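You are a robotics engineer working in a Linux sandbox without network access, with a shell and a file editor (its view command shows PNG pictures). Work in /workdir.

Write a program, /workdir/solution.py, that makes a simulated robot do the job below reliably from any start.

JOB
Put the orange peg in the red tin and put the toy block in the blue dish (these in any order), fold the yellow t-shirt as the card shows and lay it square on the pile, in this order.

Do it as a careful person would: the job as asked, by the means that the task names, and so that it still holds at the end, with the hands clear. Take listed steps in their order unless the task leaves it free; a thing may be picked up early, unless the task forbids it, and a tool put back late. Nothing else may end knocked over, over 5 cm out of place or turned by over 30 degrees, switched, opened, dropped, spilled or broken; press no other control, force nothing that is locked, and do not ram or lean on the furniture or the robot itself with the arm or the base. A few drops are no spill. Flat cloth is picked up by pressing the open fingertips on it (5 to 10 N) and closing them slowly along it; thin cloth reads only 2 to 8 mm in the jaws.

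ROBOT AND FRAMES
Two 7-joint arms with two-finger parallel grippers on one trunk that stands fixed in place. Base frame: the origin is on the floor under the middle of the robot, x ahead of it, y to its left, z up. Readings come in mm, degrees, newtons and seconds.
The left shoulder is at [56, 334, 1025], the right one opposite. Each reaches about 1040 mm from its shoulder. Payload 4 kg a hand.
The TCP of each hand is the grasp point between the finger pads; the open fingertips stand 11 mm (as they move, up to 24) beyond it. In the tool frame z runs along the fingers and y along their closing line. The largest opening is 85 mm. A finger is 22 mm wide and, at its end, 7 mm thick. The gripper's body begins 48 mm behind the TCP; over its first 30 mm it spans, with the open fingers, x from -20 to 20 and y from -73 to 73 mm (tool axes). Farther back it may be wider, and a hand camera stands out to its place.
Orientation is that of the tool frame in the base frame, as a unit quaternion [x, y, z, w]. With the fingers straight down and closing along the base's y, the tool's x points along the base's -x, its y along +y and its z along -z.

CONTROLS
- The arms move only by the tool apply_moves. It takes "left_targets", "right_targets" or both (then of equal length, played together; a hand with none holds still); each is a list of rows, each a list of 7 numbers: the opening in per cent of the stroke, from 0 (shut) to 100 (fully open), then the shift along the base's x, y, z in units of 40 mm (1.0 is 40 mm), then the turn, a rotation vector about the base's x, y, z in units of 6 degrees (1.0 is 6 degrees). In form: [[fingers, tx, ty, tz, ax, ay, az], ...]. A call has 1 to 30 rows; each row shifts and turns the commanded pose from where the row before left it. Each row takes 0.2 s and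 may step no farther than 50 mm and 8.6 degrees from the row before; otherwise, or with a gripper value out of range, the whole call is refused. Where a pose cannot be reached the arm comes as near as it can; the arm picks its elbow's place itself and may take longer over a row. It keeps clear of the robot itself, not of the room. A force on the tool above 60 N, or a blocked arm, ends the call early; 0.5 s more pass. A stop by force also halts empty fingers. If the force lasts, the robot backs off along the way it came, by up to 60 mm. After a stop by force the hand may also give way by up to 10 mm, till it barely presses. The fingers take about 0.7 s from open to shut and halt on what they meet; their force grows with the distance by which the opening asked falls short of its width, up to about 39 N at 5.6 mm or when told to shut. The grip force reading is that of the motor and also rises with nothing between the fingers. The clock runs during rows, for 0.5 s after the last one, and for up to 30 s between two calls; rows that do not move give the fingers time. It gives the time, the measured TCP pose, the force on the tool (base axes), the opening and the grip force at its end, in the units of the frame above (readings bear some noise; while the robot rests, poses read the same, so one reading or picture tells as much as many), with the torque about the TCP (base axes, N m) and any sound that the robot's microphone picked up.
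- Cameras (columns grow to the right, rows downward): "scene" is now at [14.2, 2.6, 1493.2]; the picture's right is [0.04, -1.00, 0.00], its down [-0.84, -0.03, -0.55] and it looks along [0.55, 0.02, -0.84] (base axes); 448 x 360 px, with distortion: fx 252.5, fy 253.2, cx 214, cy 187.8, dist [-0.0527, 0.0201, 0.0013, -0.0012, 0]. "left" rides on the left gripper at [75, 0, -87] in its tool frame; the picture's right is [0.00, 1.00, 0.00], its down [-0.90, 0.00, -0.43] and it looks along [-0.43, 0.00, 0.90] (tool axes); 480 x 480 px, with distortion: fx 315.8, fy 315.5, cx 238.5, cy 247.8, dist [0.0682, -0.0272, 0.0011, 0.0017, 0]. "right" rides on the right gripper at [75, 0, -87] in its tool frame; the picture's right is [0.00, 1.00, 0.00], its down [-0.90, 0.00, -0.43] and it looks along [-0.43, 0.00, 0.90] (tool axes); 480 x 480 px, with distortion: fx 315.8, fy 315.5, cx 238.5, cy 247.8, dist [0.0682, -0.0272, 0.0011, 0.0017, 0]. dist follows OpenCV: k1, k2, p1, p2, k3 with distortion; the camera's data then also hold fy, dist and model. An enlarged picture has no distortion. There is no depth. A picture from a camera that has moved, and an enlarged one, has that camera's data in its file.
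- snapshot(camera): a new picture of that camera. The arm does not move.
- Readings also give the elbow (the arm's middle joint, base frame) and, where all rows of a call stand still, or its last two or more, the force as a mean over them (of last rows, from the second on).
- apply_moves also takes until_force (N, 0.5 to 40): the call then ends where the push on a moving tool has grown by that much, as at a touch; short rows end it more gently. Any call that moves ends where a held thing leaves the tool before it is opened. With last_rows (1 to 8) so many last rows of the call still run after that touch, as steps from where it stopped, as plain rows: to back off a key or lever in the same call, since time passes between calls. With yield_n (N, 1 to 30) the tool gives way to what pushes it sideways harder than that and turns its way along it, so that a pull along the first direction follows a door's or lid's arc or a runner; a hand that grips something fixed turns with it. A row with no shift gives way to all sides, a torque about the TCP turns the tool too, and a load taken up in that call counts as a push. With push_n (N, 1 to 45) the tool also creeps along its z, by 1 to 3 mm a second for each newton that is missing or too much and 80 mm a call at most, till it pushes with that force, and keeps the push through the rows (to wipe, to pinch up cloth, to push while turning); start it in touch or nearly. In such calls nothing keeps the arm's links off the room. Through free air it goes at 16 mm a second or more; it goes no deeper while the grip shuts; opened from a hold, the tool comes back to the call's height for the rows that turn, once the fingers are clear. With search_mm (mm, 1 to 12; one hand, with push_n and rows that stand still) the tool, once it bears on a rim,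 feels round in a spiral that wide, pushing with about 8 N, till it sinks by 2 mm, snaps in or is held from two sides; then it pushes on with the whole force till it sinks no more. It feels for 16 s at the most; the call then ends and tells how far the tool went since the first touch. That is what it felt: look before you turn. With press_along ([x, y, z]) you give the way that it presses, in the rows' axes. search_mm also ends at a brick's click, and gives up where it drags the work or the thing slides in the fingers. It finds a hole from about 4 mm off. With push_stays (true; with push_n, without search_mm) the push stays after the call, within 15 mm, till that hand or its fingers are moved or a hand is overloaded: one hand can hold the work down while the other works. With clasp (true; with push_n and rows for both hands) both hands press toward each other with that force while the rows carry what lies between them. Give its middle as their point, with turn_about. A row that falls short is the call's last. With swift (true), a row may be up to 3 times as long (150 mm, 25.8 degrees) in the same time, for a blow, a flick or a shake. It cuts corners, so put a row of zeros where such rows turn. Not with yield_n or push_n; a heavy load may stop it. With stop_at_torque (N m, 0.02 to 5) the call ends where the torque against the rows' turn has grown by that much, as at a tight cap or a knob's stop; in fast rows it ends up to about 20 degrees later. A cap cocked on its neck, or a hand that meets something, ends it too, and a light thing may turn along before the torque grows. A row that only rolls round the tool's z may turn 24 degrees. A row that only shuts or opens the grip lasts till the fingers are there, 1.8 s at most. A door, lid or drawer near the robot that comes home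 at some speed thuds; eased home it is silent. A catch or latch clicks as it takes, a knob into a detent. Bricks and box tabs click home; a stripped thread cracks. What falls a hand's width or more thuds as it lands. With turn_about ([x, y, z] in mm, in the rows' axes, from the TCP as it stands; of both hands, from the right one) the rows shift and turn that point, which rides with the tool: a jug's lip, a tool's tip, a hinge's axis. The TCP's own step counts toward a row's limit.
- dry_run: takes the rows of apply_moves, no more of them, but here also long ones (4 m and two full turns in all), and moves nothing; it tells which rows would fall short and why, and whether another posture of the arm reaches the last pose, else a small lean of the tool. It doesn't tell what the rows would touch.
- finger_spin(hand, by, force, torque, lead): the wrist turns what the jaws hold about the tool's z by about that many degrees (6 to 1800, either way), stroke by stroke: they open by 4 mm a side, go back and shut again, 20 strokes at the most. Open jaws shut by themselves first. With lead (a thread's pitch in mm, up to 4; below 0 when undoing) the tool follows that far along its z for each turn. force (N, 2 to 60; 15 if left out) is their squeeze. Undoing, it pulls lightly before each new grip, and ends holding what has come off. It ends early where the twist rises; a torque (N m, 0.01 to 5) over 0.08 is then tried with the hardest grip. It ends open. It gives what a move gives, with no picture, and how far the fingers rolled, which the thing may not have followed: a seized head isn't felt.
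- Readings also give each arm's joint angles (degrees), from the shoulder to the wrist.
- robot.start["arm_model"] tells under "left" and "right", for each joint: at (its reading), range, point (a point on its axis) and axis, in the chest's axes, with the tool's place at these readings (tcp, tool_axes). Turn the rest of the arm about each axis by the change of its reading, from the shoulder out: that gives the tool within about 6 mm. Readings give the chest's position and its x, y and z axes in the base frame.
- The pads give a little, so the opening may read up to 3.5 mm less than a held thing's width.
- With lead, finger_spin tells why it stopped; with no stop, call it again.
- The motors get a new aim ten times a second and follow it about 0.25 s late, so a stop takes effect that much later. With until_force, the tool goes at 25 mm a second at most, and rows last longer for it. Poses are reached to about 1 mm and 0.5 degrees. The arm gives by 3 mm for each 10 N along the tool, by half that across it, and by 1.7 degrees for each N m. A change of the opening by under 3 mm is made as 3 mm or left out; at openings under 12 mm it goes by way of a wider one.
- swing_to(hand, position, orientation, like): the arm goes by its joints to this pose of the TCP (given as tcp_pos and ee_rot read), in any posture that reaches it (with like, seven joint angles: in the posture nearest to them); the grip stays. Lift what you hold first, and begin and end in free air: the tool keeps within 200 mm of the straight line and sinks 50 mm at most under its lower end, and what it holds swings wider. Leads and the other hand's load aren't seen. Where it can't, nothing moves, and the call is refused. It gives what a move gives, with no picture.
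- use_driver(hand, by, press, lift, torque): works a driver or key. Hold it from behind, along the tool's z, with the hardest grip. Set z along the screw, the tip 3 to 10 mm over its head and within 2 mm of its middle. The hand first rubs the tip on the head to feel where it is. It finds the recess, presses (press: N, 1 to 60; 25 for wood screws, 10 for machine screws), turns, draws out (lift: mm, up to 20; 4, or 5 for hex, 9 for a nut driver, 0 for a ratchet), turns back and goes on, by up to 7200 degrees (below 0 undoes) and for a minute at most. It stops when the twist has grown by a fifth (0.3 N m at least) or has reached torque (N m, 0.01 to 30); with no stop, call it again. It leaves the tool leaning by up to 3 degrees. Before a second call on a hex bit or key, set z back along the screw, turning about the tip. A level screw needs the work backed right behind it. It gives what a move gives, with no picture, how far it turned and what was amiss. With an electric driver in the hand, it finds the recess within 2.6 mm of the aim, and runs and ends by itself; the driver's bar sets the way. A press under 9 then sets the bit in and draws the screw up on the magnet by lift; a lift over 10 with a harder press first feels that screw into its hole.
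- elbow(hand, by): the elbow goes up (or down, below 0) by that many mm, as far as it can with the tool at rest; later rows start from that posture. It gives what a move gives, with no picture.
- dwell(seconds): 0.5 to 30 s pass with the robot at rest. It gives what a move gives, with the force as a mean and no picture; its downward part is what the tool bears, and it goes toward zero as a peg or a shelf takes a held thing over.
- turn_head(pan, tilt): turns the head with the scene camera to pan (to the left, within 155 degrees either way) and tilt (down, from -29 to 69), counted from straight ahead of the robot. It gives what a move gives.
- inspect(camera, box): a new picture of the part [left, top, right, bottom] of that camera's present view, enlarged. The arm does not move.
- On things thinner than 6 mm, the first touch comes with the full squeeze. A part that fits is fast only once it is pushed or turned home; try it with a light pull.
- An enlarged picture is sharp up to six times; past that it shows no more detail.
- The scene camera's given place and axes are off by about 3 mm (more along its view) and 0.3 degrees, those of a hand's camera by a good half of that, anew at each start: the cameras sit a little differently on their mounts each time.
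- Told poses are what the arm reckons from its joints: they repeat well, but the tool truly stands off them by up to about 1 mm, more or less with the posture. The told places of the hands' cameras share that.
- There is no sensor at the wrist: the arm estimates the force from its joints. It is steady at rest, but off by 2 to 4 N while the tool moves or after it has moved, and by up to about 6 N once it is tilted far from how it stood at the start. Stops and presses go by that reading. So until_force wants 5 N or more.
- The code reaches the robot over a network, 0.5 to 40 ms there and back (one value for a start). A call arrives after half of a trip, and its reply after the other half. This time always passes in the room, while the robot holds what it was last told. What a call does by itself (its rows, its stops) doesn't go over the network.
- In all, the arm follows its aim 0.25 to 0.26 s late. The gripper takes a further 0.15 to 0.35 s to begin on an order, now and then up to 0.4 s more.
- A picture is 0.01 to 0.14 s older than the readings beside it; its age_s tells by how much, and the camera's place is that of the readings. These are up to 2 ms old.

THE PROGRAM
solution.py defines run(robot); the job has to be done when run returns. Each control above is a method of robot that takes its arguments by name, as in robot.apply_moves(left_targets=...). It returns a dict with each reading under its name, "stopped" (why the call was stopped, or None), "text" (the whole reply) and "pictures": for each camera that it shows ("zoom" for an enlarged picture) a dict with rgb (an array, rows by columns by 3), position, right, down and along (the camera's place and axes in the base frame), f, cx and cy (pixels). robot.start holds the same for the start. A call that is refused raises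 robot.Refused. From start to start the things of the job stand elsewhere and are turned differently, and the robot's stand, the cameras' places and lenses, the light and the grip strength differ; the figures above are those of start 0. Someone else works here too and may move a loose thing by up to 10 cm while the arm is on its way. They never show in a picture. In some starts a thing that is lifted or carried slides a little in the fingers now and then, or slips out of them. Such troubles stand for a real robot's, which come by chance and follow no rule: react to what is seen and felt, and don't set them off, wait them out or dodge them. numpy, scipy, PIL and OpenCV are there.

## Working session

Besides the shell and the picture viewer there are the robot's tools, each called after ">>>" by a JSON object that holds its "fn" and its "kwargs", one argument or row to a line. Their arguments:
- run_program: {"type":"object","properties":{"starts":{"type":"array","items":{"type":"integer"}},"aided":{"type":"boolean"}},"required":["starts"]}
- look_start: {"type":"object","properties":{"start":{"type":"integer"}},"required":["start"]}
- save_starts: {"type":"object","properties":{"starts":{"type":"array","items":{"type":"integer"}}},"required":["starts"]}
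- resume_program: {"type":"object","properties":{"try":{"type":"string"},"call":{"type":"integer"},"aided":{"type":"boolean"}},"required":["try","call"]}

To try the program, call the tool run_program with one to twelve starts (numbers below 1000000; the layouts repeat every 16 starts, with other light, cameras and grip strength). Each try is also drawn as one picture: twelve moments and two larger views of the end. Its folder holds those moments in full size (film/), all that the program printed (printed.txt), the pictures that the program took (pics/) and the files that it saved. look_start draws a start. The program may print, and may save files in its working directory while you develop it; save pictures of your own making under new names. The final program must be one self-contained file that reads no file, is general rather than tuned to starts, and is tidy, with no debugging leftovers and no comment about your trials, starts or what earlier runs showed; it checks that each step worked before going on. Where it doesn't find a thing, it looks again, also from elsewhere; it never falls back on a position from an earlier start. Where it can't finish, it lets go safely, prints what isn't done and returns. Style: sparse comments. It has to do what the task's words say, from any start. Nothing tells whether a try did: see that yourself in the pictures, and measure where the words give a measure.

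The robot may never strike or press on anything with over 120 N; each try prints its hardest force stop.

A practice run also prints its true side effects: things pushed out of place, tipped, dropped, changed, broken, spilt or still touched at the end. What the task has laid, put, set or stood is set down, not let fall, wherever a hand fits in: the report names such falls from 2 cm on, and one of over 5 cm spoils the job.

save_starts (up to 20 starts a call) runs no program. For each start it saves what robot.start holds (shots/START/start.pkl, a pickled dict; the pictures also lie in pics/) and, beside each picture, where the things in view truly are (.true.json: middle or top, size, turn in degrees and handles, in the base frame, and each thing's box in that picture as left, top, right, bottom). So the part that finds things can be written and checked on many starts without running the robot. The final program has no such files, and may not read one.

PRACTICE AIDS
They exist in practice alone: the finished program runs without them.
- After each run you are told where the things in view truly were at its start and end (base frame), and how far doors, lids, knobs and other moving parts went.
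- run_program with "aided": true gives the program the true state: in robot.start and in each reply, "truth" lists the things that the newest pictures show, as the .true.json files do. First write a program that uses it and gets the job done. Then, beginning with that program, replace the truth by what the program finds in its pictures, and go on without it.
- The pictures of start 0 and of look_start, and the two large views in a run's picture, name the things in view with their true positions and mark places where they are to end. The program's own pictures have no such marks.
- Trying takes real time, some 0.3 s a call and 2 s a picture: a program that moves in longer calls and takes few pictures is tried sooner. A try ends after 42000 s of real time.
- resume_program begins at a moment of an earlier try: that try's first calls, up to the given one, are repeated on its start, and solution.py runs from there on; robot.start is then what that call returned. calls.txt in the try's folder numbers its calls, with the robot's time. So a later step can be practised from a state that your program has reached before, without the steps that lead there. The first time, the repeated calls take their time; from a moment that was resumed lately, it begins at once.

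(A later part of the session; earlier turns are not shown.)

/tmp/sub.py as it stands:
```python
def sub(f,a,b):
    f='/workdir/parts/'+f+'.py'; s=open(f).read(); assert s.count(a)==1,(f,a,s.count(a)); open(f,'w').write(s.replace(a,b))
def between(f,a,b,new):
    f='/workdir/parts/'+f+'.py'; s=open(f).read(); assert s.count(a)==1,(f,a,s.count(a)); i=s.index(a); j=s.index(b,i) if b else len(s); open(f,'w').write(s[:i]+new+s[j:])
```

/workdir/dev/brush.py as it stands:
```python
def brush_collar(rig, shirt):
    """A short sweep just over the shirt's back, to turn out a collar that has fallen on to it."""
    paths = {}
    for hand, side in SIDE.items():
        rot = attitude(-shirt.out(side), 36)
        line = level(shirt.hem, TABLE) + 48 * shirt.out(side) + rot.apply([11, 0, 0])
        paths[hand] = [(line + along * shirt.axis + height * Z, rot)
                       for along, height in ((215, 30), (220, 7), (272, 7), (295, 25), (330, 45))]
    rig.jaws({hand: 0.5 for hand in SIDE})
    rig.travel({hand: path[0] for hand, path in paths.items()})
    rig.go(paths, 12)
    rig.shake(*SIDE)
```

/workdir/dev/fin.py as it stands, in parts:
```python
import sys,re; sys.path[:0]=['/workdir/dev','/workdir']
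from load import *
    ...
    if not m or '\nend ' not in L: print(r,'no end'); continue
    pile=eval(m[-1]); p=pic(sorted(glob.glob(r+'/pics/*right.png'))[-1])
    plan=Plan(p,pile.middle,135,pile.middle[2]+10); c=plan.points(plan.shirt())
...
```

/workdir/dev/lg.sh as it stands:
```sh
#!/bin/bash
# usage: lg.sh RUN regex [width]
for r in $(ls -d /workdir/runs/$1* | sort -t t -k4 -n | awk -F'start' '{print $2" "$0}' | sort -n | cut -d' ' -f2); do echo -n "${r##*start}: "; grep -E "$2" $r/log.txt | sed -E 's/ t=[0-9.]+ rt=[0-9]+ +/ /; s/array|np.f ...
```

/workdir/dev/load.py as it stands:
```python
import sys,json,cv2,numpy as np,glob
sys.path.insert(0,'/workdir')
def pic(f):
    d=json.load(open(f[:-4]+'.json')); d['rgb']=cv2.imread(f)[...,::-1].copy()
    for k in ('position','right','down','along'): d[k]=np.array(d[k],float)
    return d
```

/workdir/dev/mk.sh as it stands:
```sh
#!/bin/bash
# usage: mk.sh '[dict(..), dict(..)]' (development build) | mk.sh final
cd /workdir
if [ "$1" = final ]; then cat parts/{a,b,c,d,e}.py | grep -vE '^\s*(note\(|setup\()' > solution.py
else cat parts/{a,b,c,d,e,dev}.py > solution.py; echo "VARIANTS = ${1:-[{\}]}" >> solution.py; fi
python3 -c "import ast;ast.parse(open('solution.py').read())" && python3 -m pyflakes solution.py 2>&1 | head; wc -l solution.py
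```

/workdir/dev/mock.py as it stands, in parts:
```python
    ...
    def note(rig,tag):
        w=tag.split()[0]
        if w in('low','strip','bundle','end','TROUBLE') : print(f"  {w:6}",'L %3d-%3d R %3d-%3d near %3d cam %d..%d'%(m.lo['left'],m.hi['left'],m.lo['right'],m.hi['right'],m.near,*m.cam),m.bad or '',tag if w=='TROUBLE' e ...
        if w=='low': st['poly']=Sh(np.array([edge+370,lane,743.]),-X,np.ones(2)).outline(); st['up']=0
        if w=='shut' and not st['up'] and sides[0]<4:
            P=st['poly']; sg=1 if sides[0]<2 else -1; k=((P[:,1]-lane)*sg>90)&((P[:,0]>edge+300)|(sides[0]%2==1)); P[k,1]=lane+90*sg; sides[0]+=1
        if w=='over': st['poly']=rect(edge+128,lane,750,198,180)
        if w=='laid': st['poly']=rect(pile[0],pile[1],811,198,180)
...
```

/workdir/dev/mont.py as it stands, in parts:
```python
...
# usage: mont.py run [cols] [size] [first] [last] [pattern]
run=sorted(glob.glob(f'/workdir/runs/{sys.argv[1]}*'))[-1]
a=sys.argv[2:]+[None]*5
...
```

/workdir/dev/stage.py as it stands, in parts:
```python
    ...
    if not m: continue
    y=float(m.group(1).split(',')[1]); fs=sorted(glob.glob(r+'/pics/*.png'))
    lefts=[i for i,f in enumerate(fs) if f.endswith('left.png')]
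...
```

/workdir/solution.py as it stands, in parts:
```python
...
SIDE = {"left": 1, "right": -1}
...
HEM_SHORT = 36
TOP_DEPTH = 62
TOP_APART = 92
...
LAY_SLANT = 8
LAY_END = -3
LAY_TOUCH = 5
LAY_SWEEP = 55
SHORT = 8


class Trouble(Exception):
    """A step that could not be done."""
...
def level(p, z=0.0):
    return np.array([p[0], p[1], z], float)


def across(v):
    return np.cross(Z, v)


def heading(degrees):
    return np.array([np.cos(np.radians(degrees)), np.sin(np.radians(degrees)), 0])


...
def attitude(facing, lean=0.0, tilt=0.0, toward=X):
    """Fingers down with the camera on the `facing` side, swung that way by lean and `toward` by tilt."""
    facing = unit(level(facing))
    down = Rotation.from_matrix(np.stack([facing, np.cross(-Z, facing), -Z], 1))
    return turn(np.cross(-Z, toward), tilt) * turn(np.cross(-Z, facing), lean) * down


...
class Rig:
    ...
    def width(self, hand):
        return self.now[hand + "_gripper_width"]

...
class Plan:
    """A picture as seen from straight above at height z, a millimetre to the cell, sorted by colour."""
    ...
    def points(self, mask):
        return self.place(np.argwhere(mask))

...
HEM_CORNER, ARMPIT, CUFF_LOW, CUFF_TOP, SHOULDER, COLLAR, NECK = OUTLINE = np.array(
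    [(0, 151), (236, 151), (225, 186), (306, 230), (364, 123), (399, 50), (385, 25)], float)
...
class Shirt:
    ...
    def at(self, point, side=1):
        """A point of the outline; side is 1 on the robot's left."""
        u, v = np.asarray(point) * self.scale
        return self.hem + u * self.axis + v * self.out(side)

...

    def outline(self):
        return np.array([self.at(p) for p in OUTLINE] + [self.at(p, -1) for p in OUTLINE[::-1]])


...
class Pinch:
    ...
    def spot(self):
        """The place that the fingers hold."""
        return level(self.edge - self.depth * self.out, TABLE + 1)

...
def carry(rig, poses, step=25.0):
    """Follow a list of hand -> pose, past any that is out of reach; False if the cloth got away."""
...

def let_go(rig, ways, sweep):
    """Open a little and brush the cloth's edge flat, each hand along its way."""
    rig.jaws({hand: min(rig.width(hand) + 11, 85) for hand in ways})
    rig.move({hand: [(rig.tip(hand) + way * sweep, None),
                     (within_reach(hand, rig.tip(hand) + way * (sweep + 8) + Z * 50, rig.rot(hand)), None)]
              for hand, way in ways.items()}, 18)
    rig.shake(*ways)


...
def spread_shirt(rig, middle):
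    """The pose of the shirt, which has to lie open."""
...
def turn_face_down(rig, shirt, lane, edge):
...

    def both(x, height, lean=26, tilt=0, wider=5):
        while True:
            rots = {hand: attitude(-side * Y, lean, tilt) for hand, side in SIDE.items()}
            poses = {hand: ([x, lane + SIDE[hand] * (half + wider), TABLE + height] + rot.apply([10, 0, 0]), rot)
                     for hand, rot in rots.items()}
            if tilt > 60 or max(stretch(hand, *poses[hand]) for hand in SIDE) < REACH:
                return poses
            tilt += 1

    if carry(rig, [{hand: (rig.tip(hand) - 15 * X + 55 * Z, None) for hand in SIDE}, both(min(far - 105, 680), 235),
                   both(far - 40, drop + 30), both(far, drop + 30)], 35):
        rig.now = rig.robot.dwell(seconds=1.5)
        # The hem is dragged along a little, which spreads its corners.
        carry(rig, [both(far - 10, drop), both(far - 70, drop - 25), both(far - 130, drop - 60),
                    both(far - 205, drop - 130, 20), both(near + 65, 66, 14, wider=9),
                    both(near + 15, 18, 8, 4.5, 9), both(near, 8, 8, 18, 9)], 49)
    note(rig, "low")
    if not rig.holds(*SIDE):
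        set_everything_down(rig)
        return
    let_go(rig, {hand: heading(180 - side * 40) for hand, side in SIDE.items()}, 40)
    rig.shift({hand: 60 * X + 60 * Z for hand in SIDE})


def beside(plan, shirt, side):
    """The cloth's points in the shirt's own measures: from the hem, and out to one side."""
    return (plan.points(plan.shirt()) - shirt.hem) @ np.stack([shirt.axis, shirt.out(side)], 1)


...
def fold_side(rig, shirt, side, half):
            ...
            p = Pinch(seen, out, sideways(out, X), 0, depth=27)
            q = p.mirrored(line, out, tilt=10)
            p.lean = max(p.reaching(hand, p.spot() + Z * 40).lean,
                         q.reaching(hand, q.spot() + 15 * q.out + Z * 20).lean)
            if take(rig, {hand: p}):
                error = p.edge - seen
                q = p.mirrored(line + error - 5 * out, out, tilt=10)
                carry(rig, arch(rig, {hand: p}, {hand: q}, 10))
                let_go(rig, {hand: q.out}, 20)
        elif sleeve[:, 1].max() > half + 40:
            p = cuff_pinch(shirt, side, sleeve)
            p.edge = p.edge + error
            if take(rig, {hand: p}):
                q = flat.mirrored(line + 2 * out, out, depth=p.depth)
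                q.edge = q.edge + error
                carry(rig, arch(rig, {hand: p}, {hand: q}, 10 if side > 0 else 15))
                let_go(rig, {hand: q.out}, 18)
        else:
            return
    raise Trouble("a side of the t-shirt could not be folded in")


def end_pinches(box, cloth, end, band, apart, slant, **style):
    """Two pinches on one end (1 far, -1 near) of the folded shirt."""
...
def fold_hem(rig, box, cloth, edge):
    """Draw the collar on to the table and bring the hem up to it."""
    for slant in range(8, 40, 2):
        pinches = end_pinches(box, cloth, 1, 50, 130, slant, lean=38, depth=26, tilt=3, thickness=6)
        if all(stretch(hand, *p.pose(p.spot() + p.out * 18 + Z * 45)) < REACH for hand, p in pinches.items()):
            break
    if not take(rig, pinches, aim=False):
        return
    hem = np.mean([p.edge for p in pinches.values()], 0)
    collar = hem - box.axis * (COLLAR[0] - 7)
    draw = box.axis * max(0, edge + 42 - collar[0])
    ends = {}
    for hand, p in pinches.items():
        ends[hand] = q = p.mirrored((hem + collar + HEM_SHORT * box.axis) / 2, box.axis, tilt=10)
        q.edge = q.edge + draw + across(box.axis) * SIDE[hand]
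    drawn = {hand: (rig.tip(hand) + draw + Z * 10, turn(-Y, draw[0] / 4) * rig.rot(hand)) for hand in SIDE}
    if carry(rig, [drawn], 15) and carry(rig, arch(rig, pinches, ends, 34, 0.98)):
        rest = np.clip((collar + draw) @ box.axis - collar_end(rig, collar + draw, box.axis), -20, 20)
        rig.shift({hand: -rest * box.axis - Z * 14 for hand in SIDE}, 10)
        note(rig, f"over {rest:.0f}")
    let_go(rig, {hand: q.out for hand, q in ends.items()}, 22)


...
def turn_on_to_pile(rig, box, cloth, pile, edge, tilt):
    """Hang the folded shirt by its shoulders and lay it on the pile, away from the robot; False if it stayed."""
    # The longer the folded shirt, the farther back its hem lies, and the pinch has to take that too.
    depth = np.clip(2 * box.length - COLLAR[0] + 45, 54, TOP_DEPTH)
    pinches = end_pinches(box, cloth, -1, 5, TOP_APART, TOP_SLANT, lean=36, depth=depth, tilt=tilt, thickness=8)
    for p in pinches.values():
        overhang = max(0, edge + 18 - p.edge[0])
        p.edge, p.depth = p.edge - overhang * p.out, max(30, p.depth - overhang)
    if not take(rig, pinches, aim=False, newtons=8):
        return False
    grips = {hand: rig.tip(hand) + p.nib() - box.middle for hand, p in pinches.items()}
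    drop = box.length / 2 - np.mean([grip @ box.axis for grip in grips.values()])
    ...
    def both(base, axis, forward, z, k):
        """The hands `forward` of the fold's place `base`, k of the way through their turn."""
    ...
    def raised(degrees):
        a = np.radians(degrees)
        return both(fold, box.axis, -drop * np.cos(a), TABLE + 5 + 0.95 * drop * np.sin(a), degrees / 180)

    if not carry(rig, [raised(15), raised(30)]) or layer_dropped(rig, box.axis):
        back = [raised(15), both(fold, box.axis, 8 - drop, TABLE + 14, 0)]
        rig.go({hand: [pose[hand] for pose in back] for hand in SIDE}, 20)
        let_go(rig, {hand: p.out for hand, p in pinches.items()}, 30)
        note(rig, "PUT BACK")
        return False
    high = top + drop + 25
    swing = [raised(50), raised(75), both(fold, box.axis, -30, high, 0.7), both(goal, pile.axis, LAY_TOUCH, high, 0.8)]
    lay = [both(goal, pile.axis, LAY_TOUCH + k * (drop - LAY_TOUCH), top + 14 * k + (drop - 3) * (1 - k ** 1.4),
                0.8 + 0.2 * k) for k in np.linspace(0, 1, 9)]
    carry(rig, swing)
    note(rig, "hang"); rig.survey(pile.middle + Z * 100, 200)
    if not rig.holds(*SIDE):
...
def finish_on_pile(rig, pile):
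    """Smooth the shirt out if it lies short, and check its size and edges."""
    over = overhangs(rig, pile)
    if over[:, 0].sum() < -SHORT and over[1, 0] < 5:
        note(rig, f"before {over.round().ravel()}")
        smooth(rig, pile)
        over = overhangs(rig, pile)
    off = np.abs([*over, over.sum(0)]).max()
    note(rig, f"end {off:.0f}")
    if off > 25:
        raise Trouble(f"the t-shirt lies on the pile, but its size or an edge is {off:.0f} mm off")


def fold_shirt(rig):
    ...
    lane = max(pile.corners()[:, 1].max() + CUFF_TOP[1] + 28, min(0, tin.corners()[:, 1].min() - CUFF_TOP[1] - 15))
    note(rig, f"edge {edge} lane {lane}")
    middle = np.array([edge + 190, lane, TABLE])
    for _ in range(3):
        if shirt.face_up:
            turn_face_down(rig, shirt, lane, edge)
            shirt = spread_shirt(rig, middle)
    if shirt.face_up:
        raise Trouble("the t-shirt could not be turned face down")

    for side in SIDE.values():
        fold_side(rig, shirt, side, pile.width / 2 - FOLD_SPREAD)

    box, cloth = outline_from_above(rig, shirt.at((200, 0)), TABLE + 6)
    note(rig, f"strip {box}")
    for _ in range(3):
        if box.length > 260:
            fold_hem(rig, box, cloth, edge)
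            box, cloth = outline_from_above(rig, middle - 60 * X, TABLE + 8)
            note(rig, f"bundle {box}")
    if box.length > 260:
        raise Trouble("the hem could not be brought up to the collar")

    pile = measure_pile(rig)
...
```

View /tmp/a.png

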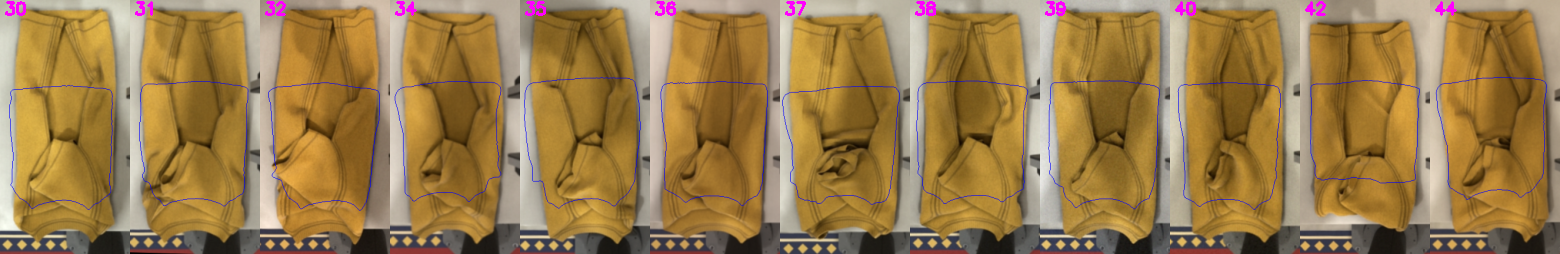

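```bash
cd /workdir/dev && python3 - <<'E'
from sub import *
sub('d','''    def both(x, height, lean=26, tilt=0, wider=5):
        while True:
            rots = {hand: attitude(-side * Y, lean, tilt) for hand, side in SIDE.items()}''','''    def both(x, height, lean=26, tilt=0, wider=5, swing=0):
        while True:
            rots = {hand: attitude(heading(-side * (90 + swing)), lean, tilt) for hand, side in SIDE.items()}''')
between('d','        # The hem is dragged along','    note(rig, "low")','''        # Dragging the hem spreads its corners; swinging the jaws makes the collar fall toward the robot.
        carry(rig, [both(far - 10, drop), both(far - 70, drop - 25), both(far - 130, drop - 60),
                    both(far - 205, drop - 130, 20, 5), both(near + 65, 66, 14, 15, 9, 0.6 * YAW),
                    both(near + 17, 18, 8, 18, 9, YAW), both(near + 3, 8, 8, 18, 9, YAW)], 49)
''')
sub('d','def beside(',open('brush.py').read().replace('0.5 for','3 for')+'\n\ndef beside(')
sub('e','''could not be turned face down")
''','''could not be turned face down")
    if shirt.collar_fallen():
        note(rig, "BRUSH AGAIN")
        brush_collar(rig, shirt)
        shirt = spread_shirt(rig, middle)
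    if shirt.collar_fallen():
        raise Trouble("the collar could not be laid flat")
''')
sub('b','''    def outline(self):
''','''    def collar_fallen(self):
        return self.scale[0] < 0.925 and self.match < 0.935

    def outline(self):
''')
sub('d','''    """Draw the collar on to the table and bring the hem up to it."""
''','''    """Draw the collar on to the table and bring the hem up to it."""
    spine = level(np.linalg.eigh(np.cov(cloth[:, :2].T))[1][:, 1])
    box = replace(box, axis=spine * np.sign(spine[0]))
''')
sub('d','np.clip(2 * box.length - COLLAR[0] + 45, 54, TOP_DEPTH)','np.clip(box.length - 147, 54, TOP_DEPTH)')
sub('d','if over[:, 0].sum() < -SHORT and over[1, 0] < 5:','if over[1, 0] < -10:')
sub('d','Smooth the shirt out if it lies short, and','Smooth the collar end out if it lies short, and')
sub('d','def let_go(rig, ways, sweep):','def let_go(rig, ways, sweep, slack=11):')
sub('d','min(rig.width(hand) + 11, 85)','min(rig.width(hand) + slack, 85)')
sub('d','let_go(rig, {hand: q.out}, 20)','let_go(rig, {hand: q.out}, SIDE_SWEEP + 2, SIDE_SLACK)')
sub('d','let_go(rig, {hand: q.out}, 18)','let_go(rig, {hand: q.out}, SIDE_SWEEP, SIDE_SLACK)')
sub('a','SHORT = 8\n','YAW = 30\nSIDE_SWEEP = 18\nSIDE_SLACK = 11\n')
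sub('a','TOP_DEPTH = 62','TOP_DEPTH = 70')
sub('a','LAY_END = -3','LAY_END = -7')
E
cat > strip.py <<'E'
import sys,re; sys.path[:0]=['/workdir/dev','/workdir']
from load import *
from solution import *
from numpy import array
# strips, bundles and face-down shirts of a run -> /tmp/b.png
rows=[[],[],[]]
def tile(plan,crop,size,r):
    im=np.ascontiguousarray(plan.rgb[...,::-1]); im=cv2.convertScaleAbs(im,alpha=min(2,225/max(1,np.percentile(im[...,2],97))))[::-1,::-1]
    im=cv2.resize(im[:,crop:im.shape[1]-crop],size,interpolation=cv2.INTER_AREA); cv2.putText(im,r.split('start')[-1],(2,12),0,0.45,(255,0,255),1); return im
for r in sorted(glob.glob(f'/workdir/runs/{sys.argv[1]}*'),key=lambda r:int(r.split('start')[-1])):
  try:
    L=open(r+'/log.txt').read(); b=eval(re.findall(r'^strip (Box\(.*\)) t=',L,re.M)[-1]); bb=eval(re.findall(r'^bundle (Box\(.*\)) t=',L,re.M)[-1])
    sh=eval(re.findall(r'^shirt (Shirt\(.*\)) t=',L,re.M)[-1])
    fs=sorted(glob.glob(r+'/pics/*right.png')); k=-4-('stroke' in L)-L.count('PUT BACK')
    plan=Plan(pic(fs[k-2]),b.middle,215,746)
    A=np.stack([-sh.axis,across(-sh.axis)],1); own=(plan.points(plan.shirt())-b.middle)@A
    p2=Plan(pic(fs[k]),bb.middle,120,748); c2=p2.points(p2.shirt())
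    ps=end_pinches(bb,c2,-1,5,92,3,lean=36,depth=60); col=(np.mean([q.spot() for q in ps.values()],0)-bb.middle)@across(bb.axis)
    def cw(own,u): v=own[abs(own[:,0]-u)<12,1]; return '%.0f/%.0f'%((v.min()+v.max())/2,np.ptp(v))
    print(r.split('start')[-1],'v'+L[8],'%.2f %.2f'%(sh.scale[0],sh.match),*[cw(own,u) for u in (b.length/2-25,10,-b.length/2+65)],'collar %.0f'%col)
    al=sorted(glob.glob(r+'/pics/*.png')); i=[j for j in range(len(al)-2) if 'left' in al[j] and 'right' in al[j+1] and 'zoom' in al[j+2] and j>5][0]
    for row,t in zip(rows,(tile(Plan(pic(al[i+2]),sh.at((200,0)),240),0,(130,130),r),tile(plan,105,(130,254),r),tile(p2,8,(130,140),r))): row.append(t)
  except Exception as e: print(r,repr(e))
cv2.imwrite('/tmp/b.png',np.vstack([np.hstack(r) for r in rows]))
E
cat > rep.sh <<'S'
#!/bin/bash
cd /workdir; dev/lg.sh $1 '^variant|^strip|^bundle|MISS|NOT|BACK|AGAIN|TROUBLE|!!|^before' ${2:-200} x | sed -E 's/(strip|bundle) [^;]*, ([0-9]+)\.[0-9]* ?, ([0-9]+)\.[0-9]* ;/\2x\3;/g; s/variant /v/' > /tmp/l.txt
python3 dev/fin.py $1 | sed -E 's/^[^ ]*start//; s/out near.far.right.left//; s/ pile.*//; s/size //; s/ x /x/' > /tmp/f.txt; paste -d' ' /tmp/l.txt <(cut -d' ' -f2- /tmp/f.txt) | tr -s ' '; python3 dev/strip.py $1; python3 -c "
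import cv2,numpy as np
a,b=cv2.imread('/tmp/a.png'),cv2.imread('/tmp/b.png')
cv2.imwrite('/tmp/a.png',np.vstack([a,cv2.copyMakeBorder(b,0,0,0,a.shape[1]-b.shape[1],0)]))"
S
cd .. && dev/mk.sh '[dict(YAW=24),dict(YAW=34),dict(YAW=24,SIDE_SWEEP=10,SIDE_SLACK=22,FOLD_SPREAD=6),dict(YAW=34,SIDE_SWEEP=10,SIDE_SLACK=22,FOLD_SPREAD=6)]' 2>&1 | tail -1 && python3 dev/mock.py 0 3 10 2>&1 | grep -E 'start|low|Error|Trace' | cut -c1-200
```

```text
1186 solution.py
start 0
  low    L 317-698 R 327-706 near 180 cam -179..180  
start 3
  low    L 380-710 R 364-710 near 179 cam -180..0  
start 10
  low    L 346-707 R 326-704 near 167 cam -180..180  
```

>>> {"fn": "run_program", "kwargs": {
  "starts": [41,43,45,46,47,48,50,51,52,53,54,58]
}}

```text
start 41: the program ran to its end; ended at 320 s after 197 calls; force stops 0; side effects: none; picture: runs/044_start41/film.png
truly, at the start (base frame, mm): orange peg middle [451.0, 206.0, 748.0], turned -103.0 degrees; red tin top [655.0, 285.0, 744.0], turned -90.0 degrees; toy block middle [728.0, -354.0, 756.0], turned 131.0 degrees; blue dish top [695.0, -470.0, 744.0], turned -90.0 degrees; yellow t-shirt middle [626.0, -39.0, 742.0], its own corners (two of the hem, then the upper outer ends) [[418.0, 107.0, 742.0], [424.0, -194.0, 742.0], [732.0, -267.0, 743.0], [722.0, 193.0, 743.0]], the middle of its top edge [806.0, -35.0, 742.0], 100% lying open; folded green t-shirt middle [530.0, -430.0, 791.0], turned -90.0 degrees; folded cream t-shirt middle [532.0, -425.0, 770.0], turned -89.0 degrees; folded blue t-shirt middle [527.0, -431.0, 750.0], turned -91.0 degrees; blue dish middle [695.0, -470.0, 750.0], turned -90.0 degrees; red tin middle [655.0, 285.0, 760.0], turned -90.0 degrees
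truly, at the end (base frame, mm): orange peg middle [662.0, 281.0, 752.0], turned 175.0 degrees; red tin top [655.0, 285.0, 744.0], turned -90.0 degrees; toy block middle [693.0, -467.0, 760.0], turned 78.0 degrees; blue dish top [695.0, -470.0, 744.0], turned -90.0 degrees; yellow t-shirt middle [518.0, -422.0, 816.0], its own corners (two of the hem, then the upper outer ends) [[607.0, -426.0, 813.0], [601.0, -467.0, 810.0], [532.0, -387.0, 810.0], [529.0, -473.0, 820.0]], the middle of its top edge [601.0, -423.0, 814.0], 26% lying open; folded green t-shirt middle [531.0, -430.0, 791.0], turned -90.0 degrees; folded cream t-shirt middle [532.0, -425.0, 770.0], turned -89.0 degrees; folded blue t-shirt middle [527.0, -431.0, 750.0], turned -91.0 degrees; blue dish middle [695.0, -470.0, 750.0], turned -90.0 degrees; red tin middle [655.0, 285.0, 760.0], turned -90.0 degrees

start 43: the program ran to its end; ended at 296 s after 187 calls; force stops 0; side effects: none; picture: runs/044_start43/film.png
truly, at the start (base frame, mm): orange peg middle [473.0, 322.0, 748.0], turned -24.0 degrees; red tin top [655.0, 385.0, 744.0], turned -90.0 degrees; toy block middle [561.0, -155.0, 756.0], turned -71.0 degrees; blue dish top [770.0, -289.0, 744.0], turned 100.0 degrees; yellow t-shirt middle [625.0, 40.0, 742.0], its own corners (two of the hem, then the upper outer ends) [[420.0, 191.0, 742.0], [420.0, -111.0, 743.0], [726.0, -190.0, 743.0], [726.0, 270.0, 743.0]], the middle of its top edge [805.0, 40.0, 742.0], 100% lying open; red tin middle [655.0, 385.0, 760.0], turned -90.0 degrees; folded green t-shirt middle [530.0, -330.0, 791.0], turned -90.0 degrees; folded cream t-shirt middle [532.0, -325.0, 770.0], turned -89.0 degrees; folded blue t-shirt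 middle [527.0, -331.0, 750.0], turned -91.0 degrees; blue dish middle [770.0, -289.0, 750.0], turned 100.0 degrees
truly, at the end (base frame, mm): orange peg middle [657.0, 384.0, 752.0], turned 9.0 degrees; red tin top [655.0, 385.0, 744.0], turned -90.0 degrees; toy block middle [770.0, -287.0, 760.0], turned -86.0 degrees; blue dish top [770.0, -289.0, 744.0], turned 100.0 degrees; yellow t-shirt middle [519.0, -326.0, 817.0], its own corners (two of the hem, then the upper outer ends) [[604.0, -335.0, 814.0], [579.0, -362.0, 809.0], [526.0, -265.0, 814.0], [447.0, -346.0, 825.0]], the middle of its top edge [617.0, -333.0, 818.0], 24% lying open; folded green t-shirt middle [530.0, -330.0, 791.0], turned -90.0 degrees; folded cream t-shirt middle [532.0, -325.0, 770.0], turned -89.0 degrees; folded blue t-shirt middle [527.0, -331.0, 750.0], turned -91.0 degrees; red tin middle [655.0, 385.0, 760.0], turned -90.0 degrees

start 45: the program ran to its end; ended at 322 s after 199 calls; force stops 0; side effects: none; picture: runs/044_start45/film.png
truly, at the start (base frame, mm): orange peg middle [599.0, 328.0, 748.0], turned 24.0 degrees; red tin top [568.0, 482.0, 744.0], turned -106.0 degrees; toy block middle [725.0, -205.0, 756.0], turned 108.0 degrees; blue dish top [695.0, -320.0, 744.0], turned -90.0 degrees; yellow t-shirt middle [625.0, 90.0, 742.0], its own corners (two of the hem, then the upper outer ends) [[420.0, 241.0, 742.0], [420.0, -61.0, 743.0], [726.0, -140.0, 743.0], [726.0, 320.0, 743.0]], the middle of its top edge [805.0, 90.0, 742.0], 100% lying open; red tin middle [568.0, 482.0, 760.0], turned -106.0 degrees; folded green t-shirt middle [531.0, -280.0, 791.0], turned -90.0 degrees; folded cream t-shirt middle [532.0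, -275.0, 770.0], turned -89.0 degrees
truly, at the end (base frame, mm): orange peg middle [569.0, 481.0, 752.0], turned 15.0 degrees; red tin top [568.0, 482.0, 744.0], turned -106.0 degrees; toy block middle [696.0, -321.0, 760.0], turned -179.0 degrees; blue dish top [695.0, -320.0, 744.0], turned -90.0 degrees; yellow t-shirt middle [513.0, -290.0, 818.0], its own corners (two of the hem, then the upper outer ends) [[590.0, -243.0, 810.0], [593.0, -317.0, 810.0], [523.0, -241.0, 813.0], [504.0, -335.0, 823.0]], the middle of its top edge [604.0, -288.0, 809.0], 24% lying open; red tin middle [568.0, 482.0, 760.0], turned -106.0 degrees; folded green t-shirt middle [531.0, -280.0, 791.0], turned -90.0 degrees; folded cream t-shirt middle [532.0, -275.0, 770.0], turned -89.0 degrees; folded blue t-shirt middle [527.0, -281.0, 750.0], turned -91.0 degrees; blue dish middle [695.0, -320.0, 750.0], turned -90.0 degrees

start 46: the program ran to its end; ended at 306 s after 189 calls; force stops 0; side effects: none; picture: runs/044_start46/film.png
truly, at the start (base frame, mm): orange peg middle [550.0, 394.0, 748.0], turned -68.0 degrees; red tin top [655.0, 435.0, 744.0], turned -90.0 degrees; toy block middle [727.0, -188.0, 756.0], turned 77.0 degrees; blue dish top [695.0, -320.0, 744.0], turned -90.0 degrees; yellow t-shirt middle [622.0, 119.0, 742.0], its own corners (two of the hem, then the upper outer ends) [[415.0, 267.0, 742.0], [419.0, -34.0, 742.0], [726.0, -110.0, 743.0], [720.0, 350.0, 743.0]], the middle of its top edge [802.0, 121.0, 742.0], 100% lying open; folded green t-shirt middle [530.0, -280.0, 791.0], turned -90.0 degrees; folded cream t-shirt middle [532.0, -275.0, 770.0], turned -89.0 degrees; folded blue t-shirt middle [527.0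, -281.0, 750.0], turned -91.0 degrees; red tin middle [655.0, 435.0, 760.0], turned -90.0 degrees; blue dish middle [695.0, -320.0, 750.0], turned -90.0 degrees
truly, at the end (base frame, mm): orange peg middle [657.0, 432.0, 752.0], turned 5.0 degrees; red tin top [655.0, 435.0, 744.0], turned -90.0 degrees; toy block middle [694.0, -321.0, 760.0], turned 91.0 degrees; blue dish top [695.0, -320.0, 744.0], turned -90.0 degrees; yellow t-shirt middle [527.0, -283.0, 814.0], its own corners (two of the hem, then the upper outer ends) [[617.0, -246.0, 819.0], [603.0, -324.0, 813.0], [546.0, -237.0, 814.0], [544.0, -322.0, 814.0]], the middle of its top edge [612.0, -292.0, 815.0], 27% lying open; red tin middle [655.0, 435.0, 760.0], turned -90.0 degrees; folded green t-shirt middle [531.0, -280.0, 791.0], turned -90.0 degrees; folded cream t-shirt middle [532.0, -275.0, 770.0], turned -89.0 degrees; folded blue t-shirt middle [527.0, -281.0, 750.0], turned -91.0 degrees; blue dish middle [695.0, -320.0, 750.0], turned -90.0 degrees

start 47: the program ran to its end; ended at 302 s after 187 calls; force stops 0; side effects: none; picture: runs/044_start47/film.png
truly, at the start (base frame, mm): orange peg middle [517.0, 438.0, 748.0], turned 131.0 degrees; red tin top [655.0, 385.0, 744.0], turned -90.0 degrees; toy block middle [728.0, -273.0, 756.0], turned -43.0 degrees; blue dish top [695.0, -370.0, 744.0], turned -90.0 degrees; yellow t-shirt middle [633.0, 57.0, 742.0], its own corners (two of the hem, then the upper outer ends) [[441.0, 224.0, 742.0], [416.0, -76.0, 742.0], [714.0, -180.0, 743.0], [752.0, 279.0, 743.0]], the middle of its top edge [812.0, 43.0, 742.0], 100% lying open; folded green t-shirt middle [530.0, -330.0, 791.0], turned -90.0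 degrees; folded cream t-shirt middle [532.0, -325.0, 770.0], turned -89.0 degrees; folded blue t-shirt middle [527.0, -331.0, 750.0], turned -91.0 degrees; red tin middle [655.0, 385.0, 760.0], turned -90.0 degrees; blue dish middle [695.0, -370.0, 750.0], turned -90.0 degrees
truly, at the end (base frame, mm): orange peg middle [659.0, 385.0, 752.0], turned -173.0 degrees; red tin top [655.0, 385.0, 744.0], turned -90.0 degrees; toy block middle [694.0, -369.0, 760.0], turned -93.0 degrees; blue dish top [695.0, -370.0, 744.0], turned -90.0 degrees; yellow t-shirt middle [517.0, -332.0, 816.0], its own corners (two of the hem, then the upper outer ends) [[596.0, -324.0, 815.0], [597.0, -365.0, 816.0], [524.0, -289.0, 810.0], [516.0, -380.0, 816.0]], the middle of its top edge [607.0, -331.0, 811.0], 26% lying open; folded green t-shirt middle [530.0, -330.0, 791.0], turned -90.0 degrees; folded cream t-shirt middle [532.0, -325.0, 770.0], turned -89.0 degrees; folded blue t-shirt middle [527.0, -331.0, 750.0], turned -91.0 degrees; red tin middle [655.0, 385.0, 760.0], turned -90.0 degrees; blue dish middle [695.0, -370.0, 750.0], turned -90.0 degrees

start 48: the program ran to its end; ended at 300 s after 189 calls; force stops 0; side effects: none; picture: runs/044_start48/film.png
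truly, at the start (base frame, mm): orange peg middle [529.0, 347.0, 748.0], turned -12.0 degrees; red tin top [655.0, 435.0, 744.0], turned -90.0 degrees; toy block middle [752.0, -198.0, 756.0], turned -147.0 degrees; blue dish top [695.0, -320.0, 744.0], turned -90.0 degrees; yellow t-shirt middle [640.0, 113.0, 742.0], its own corners (two of the hem, then the upper outer ends) [[443.0, 274.0, 742.0], [427.0, -27.0, 742.0], [729.0, -123.0, 743.0], [753.0, 337.0, 743.0]], the middle of its top edge [820.0, 103.0, 742.0], 100% lying open; folded green t-shirt middle [530.0, -280.0, 791.0], turned -90.0 degrees; folded cream t-shirt middle [532.0, -275.0, 770.0], turned -89.0 degrees; folded blue t-shirt middle [527.0, -281.0, 750.0], turned -91.0 degrees; red tin middle [655.0, 435.0, 760.0], turned -90.0 degrees; blue dish middle [695.0, -320.0, 750.0], turned -90.0 degrees
truly, at the end (base frame, mm): orange peg middle [657.0, 432.0, 752.0], turned 7.0 degrees; red tin top [655.0, 435.0, 744.0], turned -90.0 degrees; toy block middle [697.0, -321.0, 760.0], turned -179.0 degrees; blue dish top [695.0, -320.0, 744.0], turned -90.0 degrees; yellow t-shirt middle [513.0, -284.0, 818.0], its own corners (two of the hem, then the upper outer ends) [[595.0, -251.0, 810.0], [582.0, -319.0, 809.0], [499.0, -255.0, 817.0], [512.0, -331.0, 827.0]], the middle of its top edge [598.0, -272.0, 817.0], 25% lying open; red tin middle [655.0, 435.0, 760.0], turned -90.0 degrees; folded green t-shirt middle [530.0, -280.0, 791.0], turned -90.0 degrees; folded cream t-shirt middle [532.0, -275.0, 770.0], turned -89.0 degrees; folded blue t-shirt middle [527.0, -281.0, 750.0], turned -91.0 degrees; blue dish middle [695.0, -320.0, 750.0], turned -90.0 degrees
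Not done: folding the t-shirt on to the pile (the t-shirt does not lie front up on the pile).

start 50: the program ran to its end; ended at 308 s after 197 calls; force stops 0; side effects: none; picture: runs/044_start50/film.png
truly, at the start (base frame, mm): orange peg middle [471.0, 388.0, 748.0], turned 29.0 degrees; red tin top [655.0, 385.0, 744.0], turned -90.0 degrees; toy block middle [770.0, -219.0, 756.0], turned -109.0 degrees; blue dish top [695.0, -370.0, 744.0], turned -90.0 degrees; yellow t-shirt middle [641.0, 57.0, 742.0], its own corners (two of the hem, then the upper outer ends) [[442.0, 215.0, 742.0], [430.0, -85.0, 742.0], [732.0, -177.0, 743.0], [751.0, 283.0, 743.0]], the middle of its top edge [821.0, 49.0, 742.0], 100% lying open; red tin middle [655.0, 385.0, 760.0], turned -90.0 degrees; folded green t-shirt middle [530.0, -330.0, 791.0], turned -90.0 degrees; folded cream t-shirt middle [532.0, -325.0, 770.0], turned -89.0 degrees; folded blue t-shirt middle [527.0, -331.0, 750.0], turned -91.0 degrees; blue dish middle [695.0, -370.0, 750.0], turned -90.0 degrees
truly, at the end (base frame, mm): orange peg middle [656.0, 384.0, 752.0], turned 6.0 degrees; red tin top [655.0, 385.0, 744.0], turned -90.0 degrees; toy block middle [696.0, -370.0, 760.0], turned -93.0 degrees; blue dish top [695.0, -370.0, 744.0], turned -90.0 degrees; yellow t-shirt middle [511.0, -340.0, 815.0], its own corners (two of the hem, then the upper outer ends) [[584.0, -313.0, 811.0], [597.0, -356.0, 812.0], [511.0, -311.0, 814.0], [464.0, -355.0, 815.0]], the middle of its top edge [604.0, -341.0, 814.0], 27% lying open; folded green t-shirt middle [531.0, -330.0, 791.0], turned -90.0 degrees; folded cream t-shirt middle [532.0, -325.0, 770.0], turned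 -89.0 degrees; folded blue t-shirt middle [527.0, -331.0, 750.0], turned -91.0 degrees; red tin middle [655.0, 385.0, 760.0], turned -90.0 degrees; blue dish middle [695.0, -370.0, 750.0], turned -90.0 degrees
Not done: folding the t-shirt on to the pile (the t-shirt lies on the pile, but its size or an edge is 38 mm off).

start 51: the program ran to its end; ended at 300 s after 187 calls; force stops 0; side effects: none; picture: runs/044_start51/film.png
truly, at the start (base frame, mm): orange peg middle [500.0, 358.0, 748.0], turned 108.0 degrees; red tin top [705.0, 385.0, 744.0], turned -90.0 degrees; toy block middle [663.0, -162.0, 756.0], turned 6.0 degrees; blue dish top [745.0, -370.0, 744.0], turned -90.0 degrees; yellow t-shirt middle [688.0, 54.0, 742.0], its own corners (two of the hem, then the upper outer ends) [[482.0, 203.0, 742.0], [484.0, -98.0, 743.0], [790.0, -175.0, 743.0], [787.0, 285.0, 743.0]], the middle of its top edge [868.0, 55.0, 742.0], 100% lying open; folded green t-shirt middle [581.0, -330.0, 791.0], turned -90.0 degrees; folded cream t-shirt middle [582.0, -325.0, 770.0], turned -89.0 degrees; folded blue t-shirt middle [577.0, -331.0, 750.0], turned -91.0 degrees; red tin middle [705.0, 385.0, 760.0], turned -90.0 degrees; blue dish middle [745.0, -370.0, 750.0], turned -90.0 degrees
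truly, at the end (base frame, mm): orange peg middle [708.0, 381.0, 752.0], turned -172.0 degrees; red tin top [705.0, 385.0, 744.0], turned -90.0 degrees; toy block middle [745.0, -369.0, 760.0], turned 87.0 degrees; blue dish top [745.0, -370.0, 744.0], turned -90.0 degrees; yellow t-shirt middle [563.0, -331.0, 816.0], its own corners (two of the hem, then the upper outer ends) [[654.0, -313.0, 818.0], [652.0, -368.0, 813.0], [571.0, -273.0, 822.0], [567.0, -389.0, 825.0]], the middle of its top edge [652.0, -321.0, 821.0], 25% lying open; folded green t-shirt middle [581.0, -330.0, 791.0], turned -90.0 degrees; folded cream t-shirt middle [582.0, -325.0, 770.0], turned -89.0 degrees; folded blue t-shirt middle [577.0, -331.0, 750.0], turned -91.0 degrees; red tin middle [705.0, 385.0, 760.0], turned -90.0 degrees; blue dish middle [745.0, -370.0, 750.0], turned -90.0 degrees

start 52: the program ran to its end; ended at 316 s after 197 calls; force stops 0; side effects: none; picture: runs/044_start52/film.png
truly, at the start (base frame, mm): orange peg middle [518.0, 287.0, 748.0], turned 12.0 degrees; red tin top [655.0, 385.0, 744.0], turned -90.0 degrees; toy block middle [693.0, -256.0, 756.0], turned 173.0 degrees; blue dish top [695.0, -370.0, 744.0], turned -90.0 degrees; yellow t-shirt middle [616.0, 59.0, 742.0], its own corners (two of the hem, then the upper outer ends) [[406.0, 202.0, 742.0], [416.0, -99.0, 742.0], [725.0, -167.0, 743.0], [709.0, 293.0, 743.0]], the middle of its top edge [796.0, 65.0, 742.0], 100% lying open; folded green t-shirt middle [530.0, -330.0, 791.0], turned -90.0 degrees; folded cream t-shirt middle [532.0, -325.0, 770.0], turned -89.0 degrees; folded blue t-shirt middle [527.0, -331.0, 750.0], turned -91.0 degrees; red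 tin middle [655.0, 385.0, 760.0], turned -90.0 degrees; blue dish middle [695.0, -370.0, 750.0], turned -90.0 degrees
truly, at the end (base frame, mm): orange peg middle [656.0, 386.0, 752.0], turned 5.0 degrees; red tin top [655.0, 385.0, 744.0], turned -90.0 degrees; toy block middle [696.0, -368.0, 760.0], turned 87.0 degrees; blue dish top [695.0, -370.0, 744.0], turned -90.0 degrees; yellow t-shirt middle [504.0, -333.0, 815.0], its own corners (two of the hem, then the upper outer ends) [[591.0, -301.0, 810.0], [587.0, -365.0, 810.0], [510.0, -281.0, 814.0], [521.0, -364.0, 820.0]], the middle of its top edge [591.0, -351.0, 812.0], 26% lying open; folded green t-shirt middle [530.0, -330.0, 791.0], turned -90.0 degrees; folded cream t-shirt middle [532.0, -325.0, 770.0], turned -89.0 degrees; folded blue t-shirt middle [527.0, -331.0, 750.0], turned -91.0 degrees; red tin middle [655.0, 385.0, 760.0], turned -90.0 degrees; blue dish middle [695.0, -370.0, 750.0], turned -90.0 degrees

start 53: the program ran to its end; ended at 297 s after 187 calls; force stops 0; side effects: none; picture: runs/044_start53/film.png
truly, at the start (base frame, mm): orange peg middle [545.0, 478.0, 748.0], turned -103.0 degrees; red tin top [655.0, 385.0, 744.0], turned -90.0 degrees; toy block middle [713.0, -223.0, 756.0], turned 2.0 degrees; blue dish top [695.0, -370.0, 744.0], turned -90.0 degrees; yellow t-shirt middle [629.0, 51.0, 742.0], its own corners (two of the hem, then the upper outer ends) [[437.0, 217.0, 742.0], [412.0, -83.0, 742.0], [711.0, -187.0, 743.0], [748.0, 272.0, 743.0]], the middle of its top edge [808.0, 36.0, 742.0], 100% lying open; folded green t-shirt middle [530.0, -330.0, 791.0], turned -90.0 degrees; folded cream t-shirt middle [532.0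, -325.0, 770.0], turned -89.0 degrees; folded blue t-shirt middle [527.0, -331.0, 750.0], turned -91.0 degrees; red tin middle [655.0, 385.0, 760.0], turned -90.0 degrees; blue dish middle [695.0, -370.0, 750.0], turned -90.0 degrees
truly, at the end (base frame, mm): orange peg middle [660.0, 385.0, 752.0], turned -177.0 degrees; red tin top [655.0, 385.0, 744.0], turned -90.0 degrees; toy block middle [695.0, -371.0, 760.0], turned -4.0 degrees; blue dish top [695.0, -370.0, 744.0], turned -90.0 degrees; yellow t-shirt middle [522.0, -335.0, 815.0], its own corners (two of the hem, then the upper outer ends) [[605.0, -312.0, 818.0], [604.0, -370.0, 815.0], [543.0, -293.0, 811.0], [521.0, -390.0, 819.0]], the middle of its top edge [608.0, -334.0, 816.0], 26% lying open; folded green t-shirt middle [530.0, -330.0, 791.0], turned -90.0 degrees; folded cream t-shirt middle [532.0, -325.0, 770.0], turned -89.0 degrees; folded blue t-shirt middle [527.0, -331.0, 750.0], turned -91.0 degrees; red tin middle [655.0, 385.0, 760.0], turned -90.0 degrees; blue dish middle [695.0, -370.0, 750.0], turned -90.0 degrees

start 54: the program ran to its end; ended at 339 s after 212 calls; force stops 0; side effects: none; picture: runs/044_start54/film.png
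truly, at the start (base frame, mm): orange peg middle [560.0, 444.0, 748.0], turned 9.0 degrees; red tin top [655.0, 335.0, 744.0], turned -90.0 degrees; toy block middle [776.0, -267.0, 756.0], turned 148.0 degrees; blue dish top [695.0, -420.0, 744.0], turned -90.0 degrees; yellow t-shirt middle [625.0, -10.0, 742.0], its own corners (two of the hem, then the upper outer ends) [[420.0, 141.0, 742.0], [420.0, -161.0, 743.0], [726.0, -240.0, 743.0], [726.0, 220.0, 743.0]], the middle of its top edge [805.0, -10.0, 742.0], 100% lying open; red tin middle [655.0, 335.0, 760.0], turned -90.0 degrees; folded green t-shirt middle [531.0, -380.0, 791.0], turned -90.0 degrees; folded cream t-shirt middle [532.0, -375.0, 770.0], turned -89.0 degrees; folded blue t-shirt middle [527.0, -381.0, 750.0], turned -91.0 degrees
truly, at the end (base frame, mm): orange peg middle [656.0, 336.0, 752.0], turned 3.0 degrees; red tin top [655.0, 335.0, 744.0], turned -90.0 degrees; toy block middle [693.0, -418.0, 760.0], turned 173.0 degrees; blue dish top [695.0, -420.0, 744.0], turned -90.0 degrees; yellow t-shirt middle [517.0, -378.0, 817.0], its own corners (two of the hem, then the upper outer ends) [[600.0, -354.0, 811.0], [591.0, -415.0, 811.0], [518.0, -336.0, 814.0], [514.0, -388.0, 816.0]], the middle of its top edge [610.0, -373.0, 808.0], 25% lying open; folded green t-shirt middle [531.0, -380.0, 791.0], turned -90.0 degrees; folded cream t-shirt middle [532.0, -375.0, 770.0], turned -89.0 degrees; folded blue t-shirt middle [527.0, -381.0, 750.0], turned -91.0 degrees; blue dish middle [695.0, -420.0, 750.0], turned -90.0 degrees; red tin middle [655.0, 335.0, 760.0], turned -90.0 degrees

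start 58: the program ran to its end; ended at 295 s after 187 calls; force stops 0; side effects: none; picture: runs/044_start58/film.png
truly, at the start (base frame, mm): orange peg middle [478.0, 402.0, 748.0], turned 177.0 degrees; red tin top [655.0, 285.0, 744.0], turned -90.0 degrees; toy block middle [766.0, -326.0, 756.0], turned 104.0 degrees; blue dish top [695.0, -470.0, 744.0], turned -90.0 degrees; yellow t-shirt middle [639.0, -38.0, 742.0], its own corners (two of the hem, then the upper outer ends) [[437.0, 116.0, 742.0], [431.0, -185.0, 742.0], [735.0, -270.0, 743.0], [744.0, 190.0, 743.0]], the middle of its top edge [819.0, -42.0, 742.0], 100% lying open; red tin middle [655.0, 285.0, 760.0], turned -90.0 degrees; folded green t-shirt middle [530.0, -430.0, 791.0], turned -90.0 degrees; folded cream t-shirt middle [532.0, -425.0, 770.0], turned -89.0 degrees; folded blue t-shirt middle [527.0, -431.0, 750.0], turned -91.0 degrees
truly, at the end (base frame, mm): orange peg middle [660.0, 286.0, 752.0], turned 173.0 degrees; red tin top [655.0, 285.0, 744.0], turned -90.0 degrees; toy block middle [695.0, -472.0, 760.0], turned -12.0 degrees; blue dish top [695.0, -470.0, 744.0], turned -90.0 degrees; yellow t-shirt middle [521.0, -441.0, 816.0], its own corners (two of the hem, then the upper outer ends) [[590.0, -396.0, 812.0], [598.0, -463.0, 817.0], [529.0, -393.0, 818.0], [529.0, -490.0, 818.0]], the middle of its top edge [611.0, -441.0, 814.0], 26% lying open; folded green t-shirt middle [530.0, -430.0, 791.0], turned -90.0 degrees; folded cream t-shirt middle [532.0, -425.0, 770.0], turned -89.0 degrees; folded blue t-shirt middle [527.0, -431.0, 750.0], turned -91.0 degrees; blue dish middle [695.0, -470.0, 750.0], turned -90.0 degrees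; red tin middle [655.0, 285.0, 760.0], turned -90.0 degrees
```

```bash
cd /workdir && dev/rep.sh 044
```

```text
41: v1 ;386x171;193x183;before -3. -2. -11. 12. ; [-7 -6 -2 10] 187x181 turn -5 fill 0.91
43: v1 ;397x184;219x197; [-8 1 4 14] 192x183 turn -10 fill 0.81
45: v2 ;392x177;208x181;before -4. 3. -16. 1. ; [ -8 -13 4 2] 176x187 turn -2 fill 0.90
46: v0 ;388x172;207x186; [-10 8 5 4] 190x187 turn -3 fill 0.90
47: v1 ;395x170;210x180; [-3 -3 2 6] 189x187 turn -1 fill 0.89
48: v3 ;397x167;207x182;TROUBLE folding the t-shirt on to the pile: the t-shirt does not lie front u no end
50: v1 ;393x190;206x213;before -2. 19. -16. 18. ;TROUBLE folding the t-shirt on to the pile: the t- [ -5 -11 21 18] 184x221 turn 2 fill 0.81
51: v3 ;398x155;200x176; [ -1 -10 4 -2] 186x181 turn -1 fill 0.90
52: v3 ;396x180;202x188;before 15. 1. -25. 5. ; [ 15 -24 1 4] 187x188 turn -4 fill 0.92
53: v2 ;398x167;208x176; [-4 -5 -2 -1] 184x175 turn -3 fill 0.94
54: v2 ;AGAIN ;397x163;208x177;before -2. -0. -10. 4. ; [-10 0 0 4] 184x183 turn -3 fill 0.90
58: v3 ;399x168;218x183; [-11 5 3 -1] 192x183 turn 1 fill 0.88
41 v1 0.95 0.97 1/153 1/170 1/170 collar 2
43 v1 0.96 0.96 -4/157 0/182 -18/126 collar -11
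45 v2 0.95 0.97 4/175 1/164 -0/154 collar -7
46 v0 0.95 0.96 2/167 -1/167 -3/167 collar -9
47 v1 0.97 0.96 2/158 -2/168 -3/158 collar 1
48 v3 0.94 0.96 3/160 -0/166 2/163 collar 12
50 v1 0.94 0.97 -3/154 0/190 -10/169 collar -11
51 v3 0.98 0.95 -3/152 -1/156 3/146 collar 10
52 v3 0.94 0.97 -3/171 -0/177 11/166 collar -14
53 v2 0.95 0.96 0/161 -1/165 -1/155 collar 1
54 v2 0.96 0.97 3/156 -1/162 -8/154 collar 11
58 v3 0.95 0.95 1/163 -1/165 -0/162 collar -8
```

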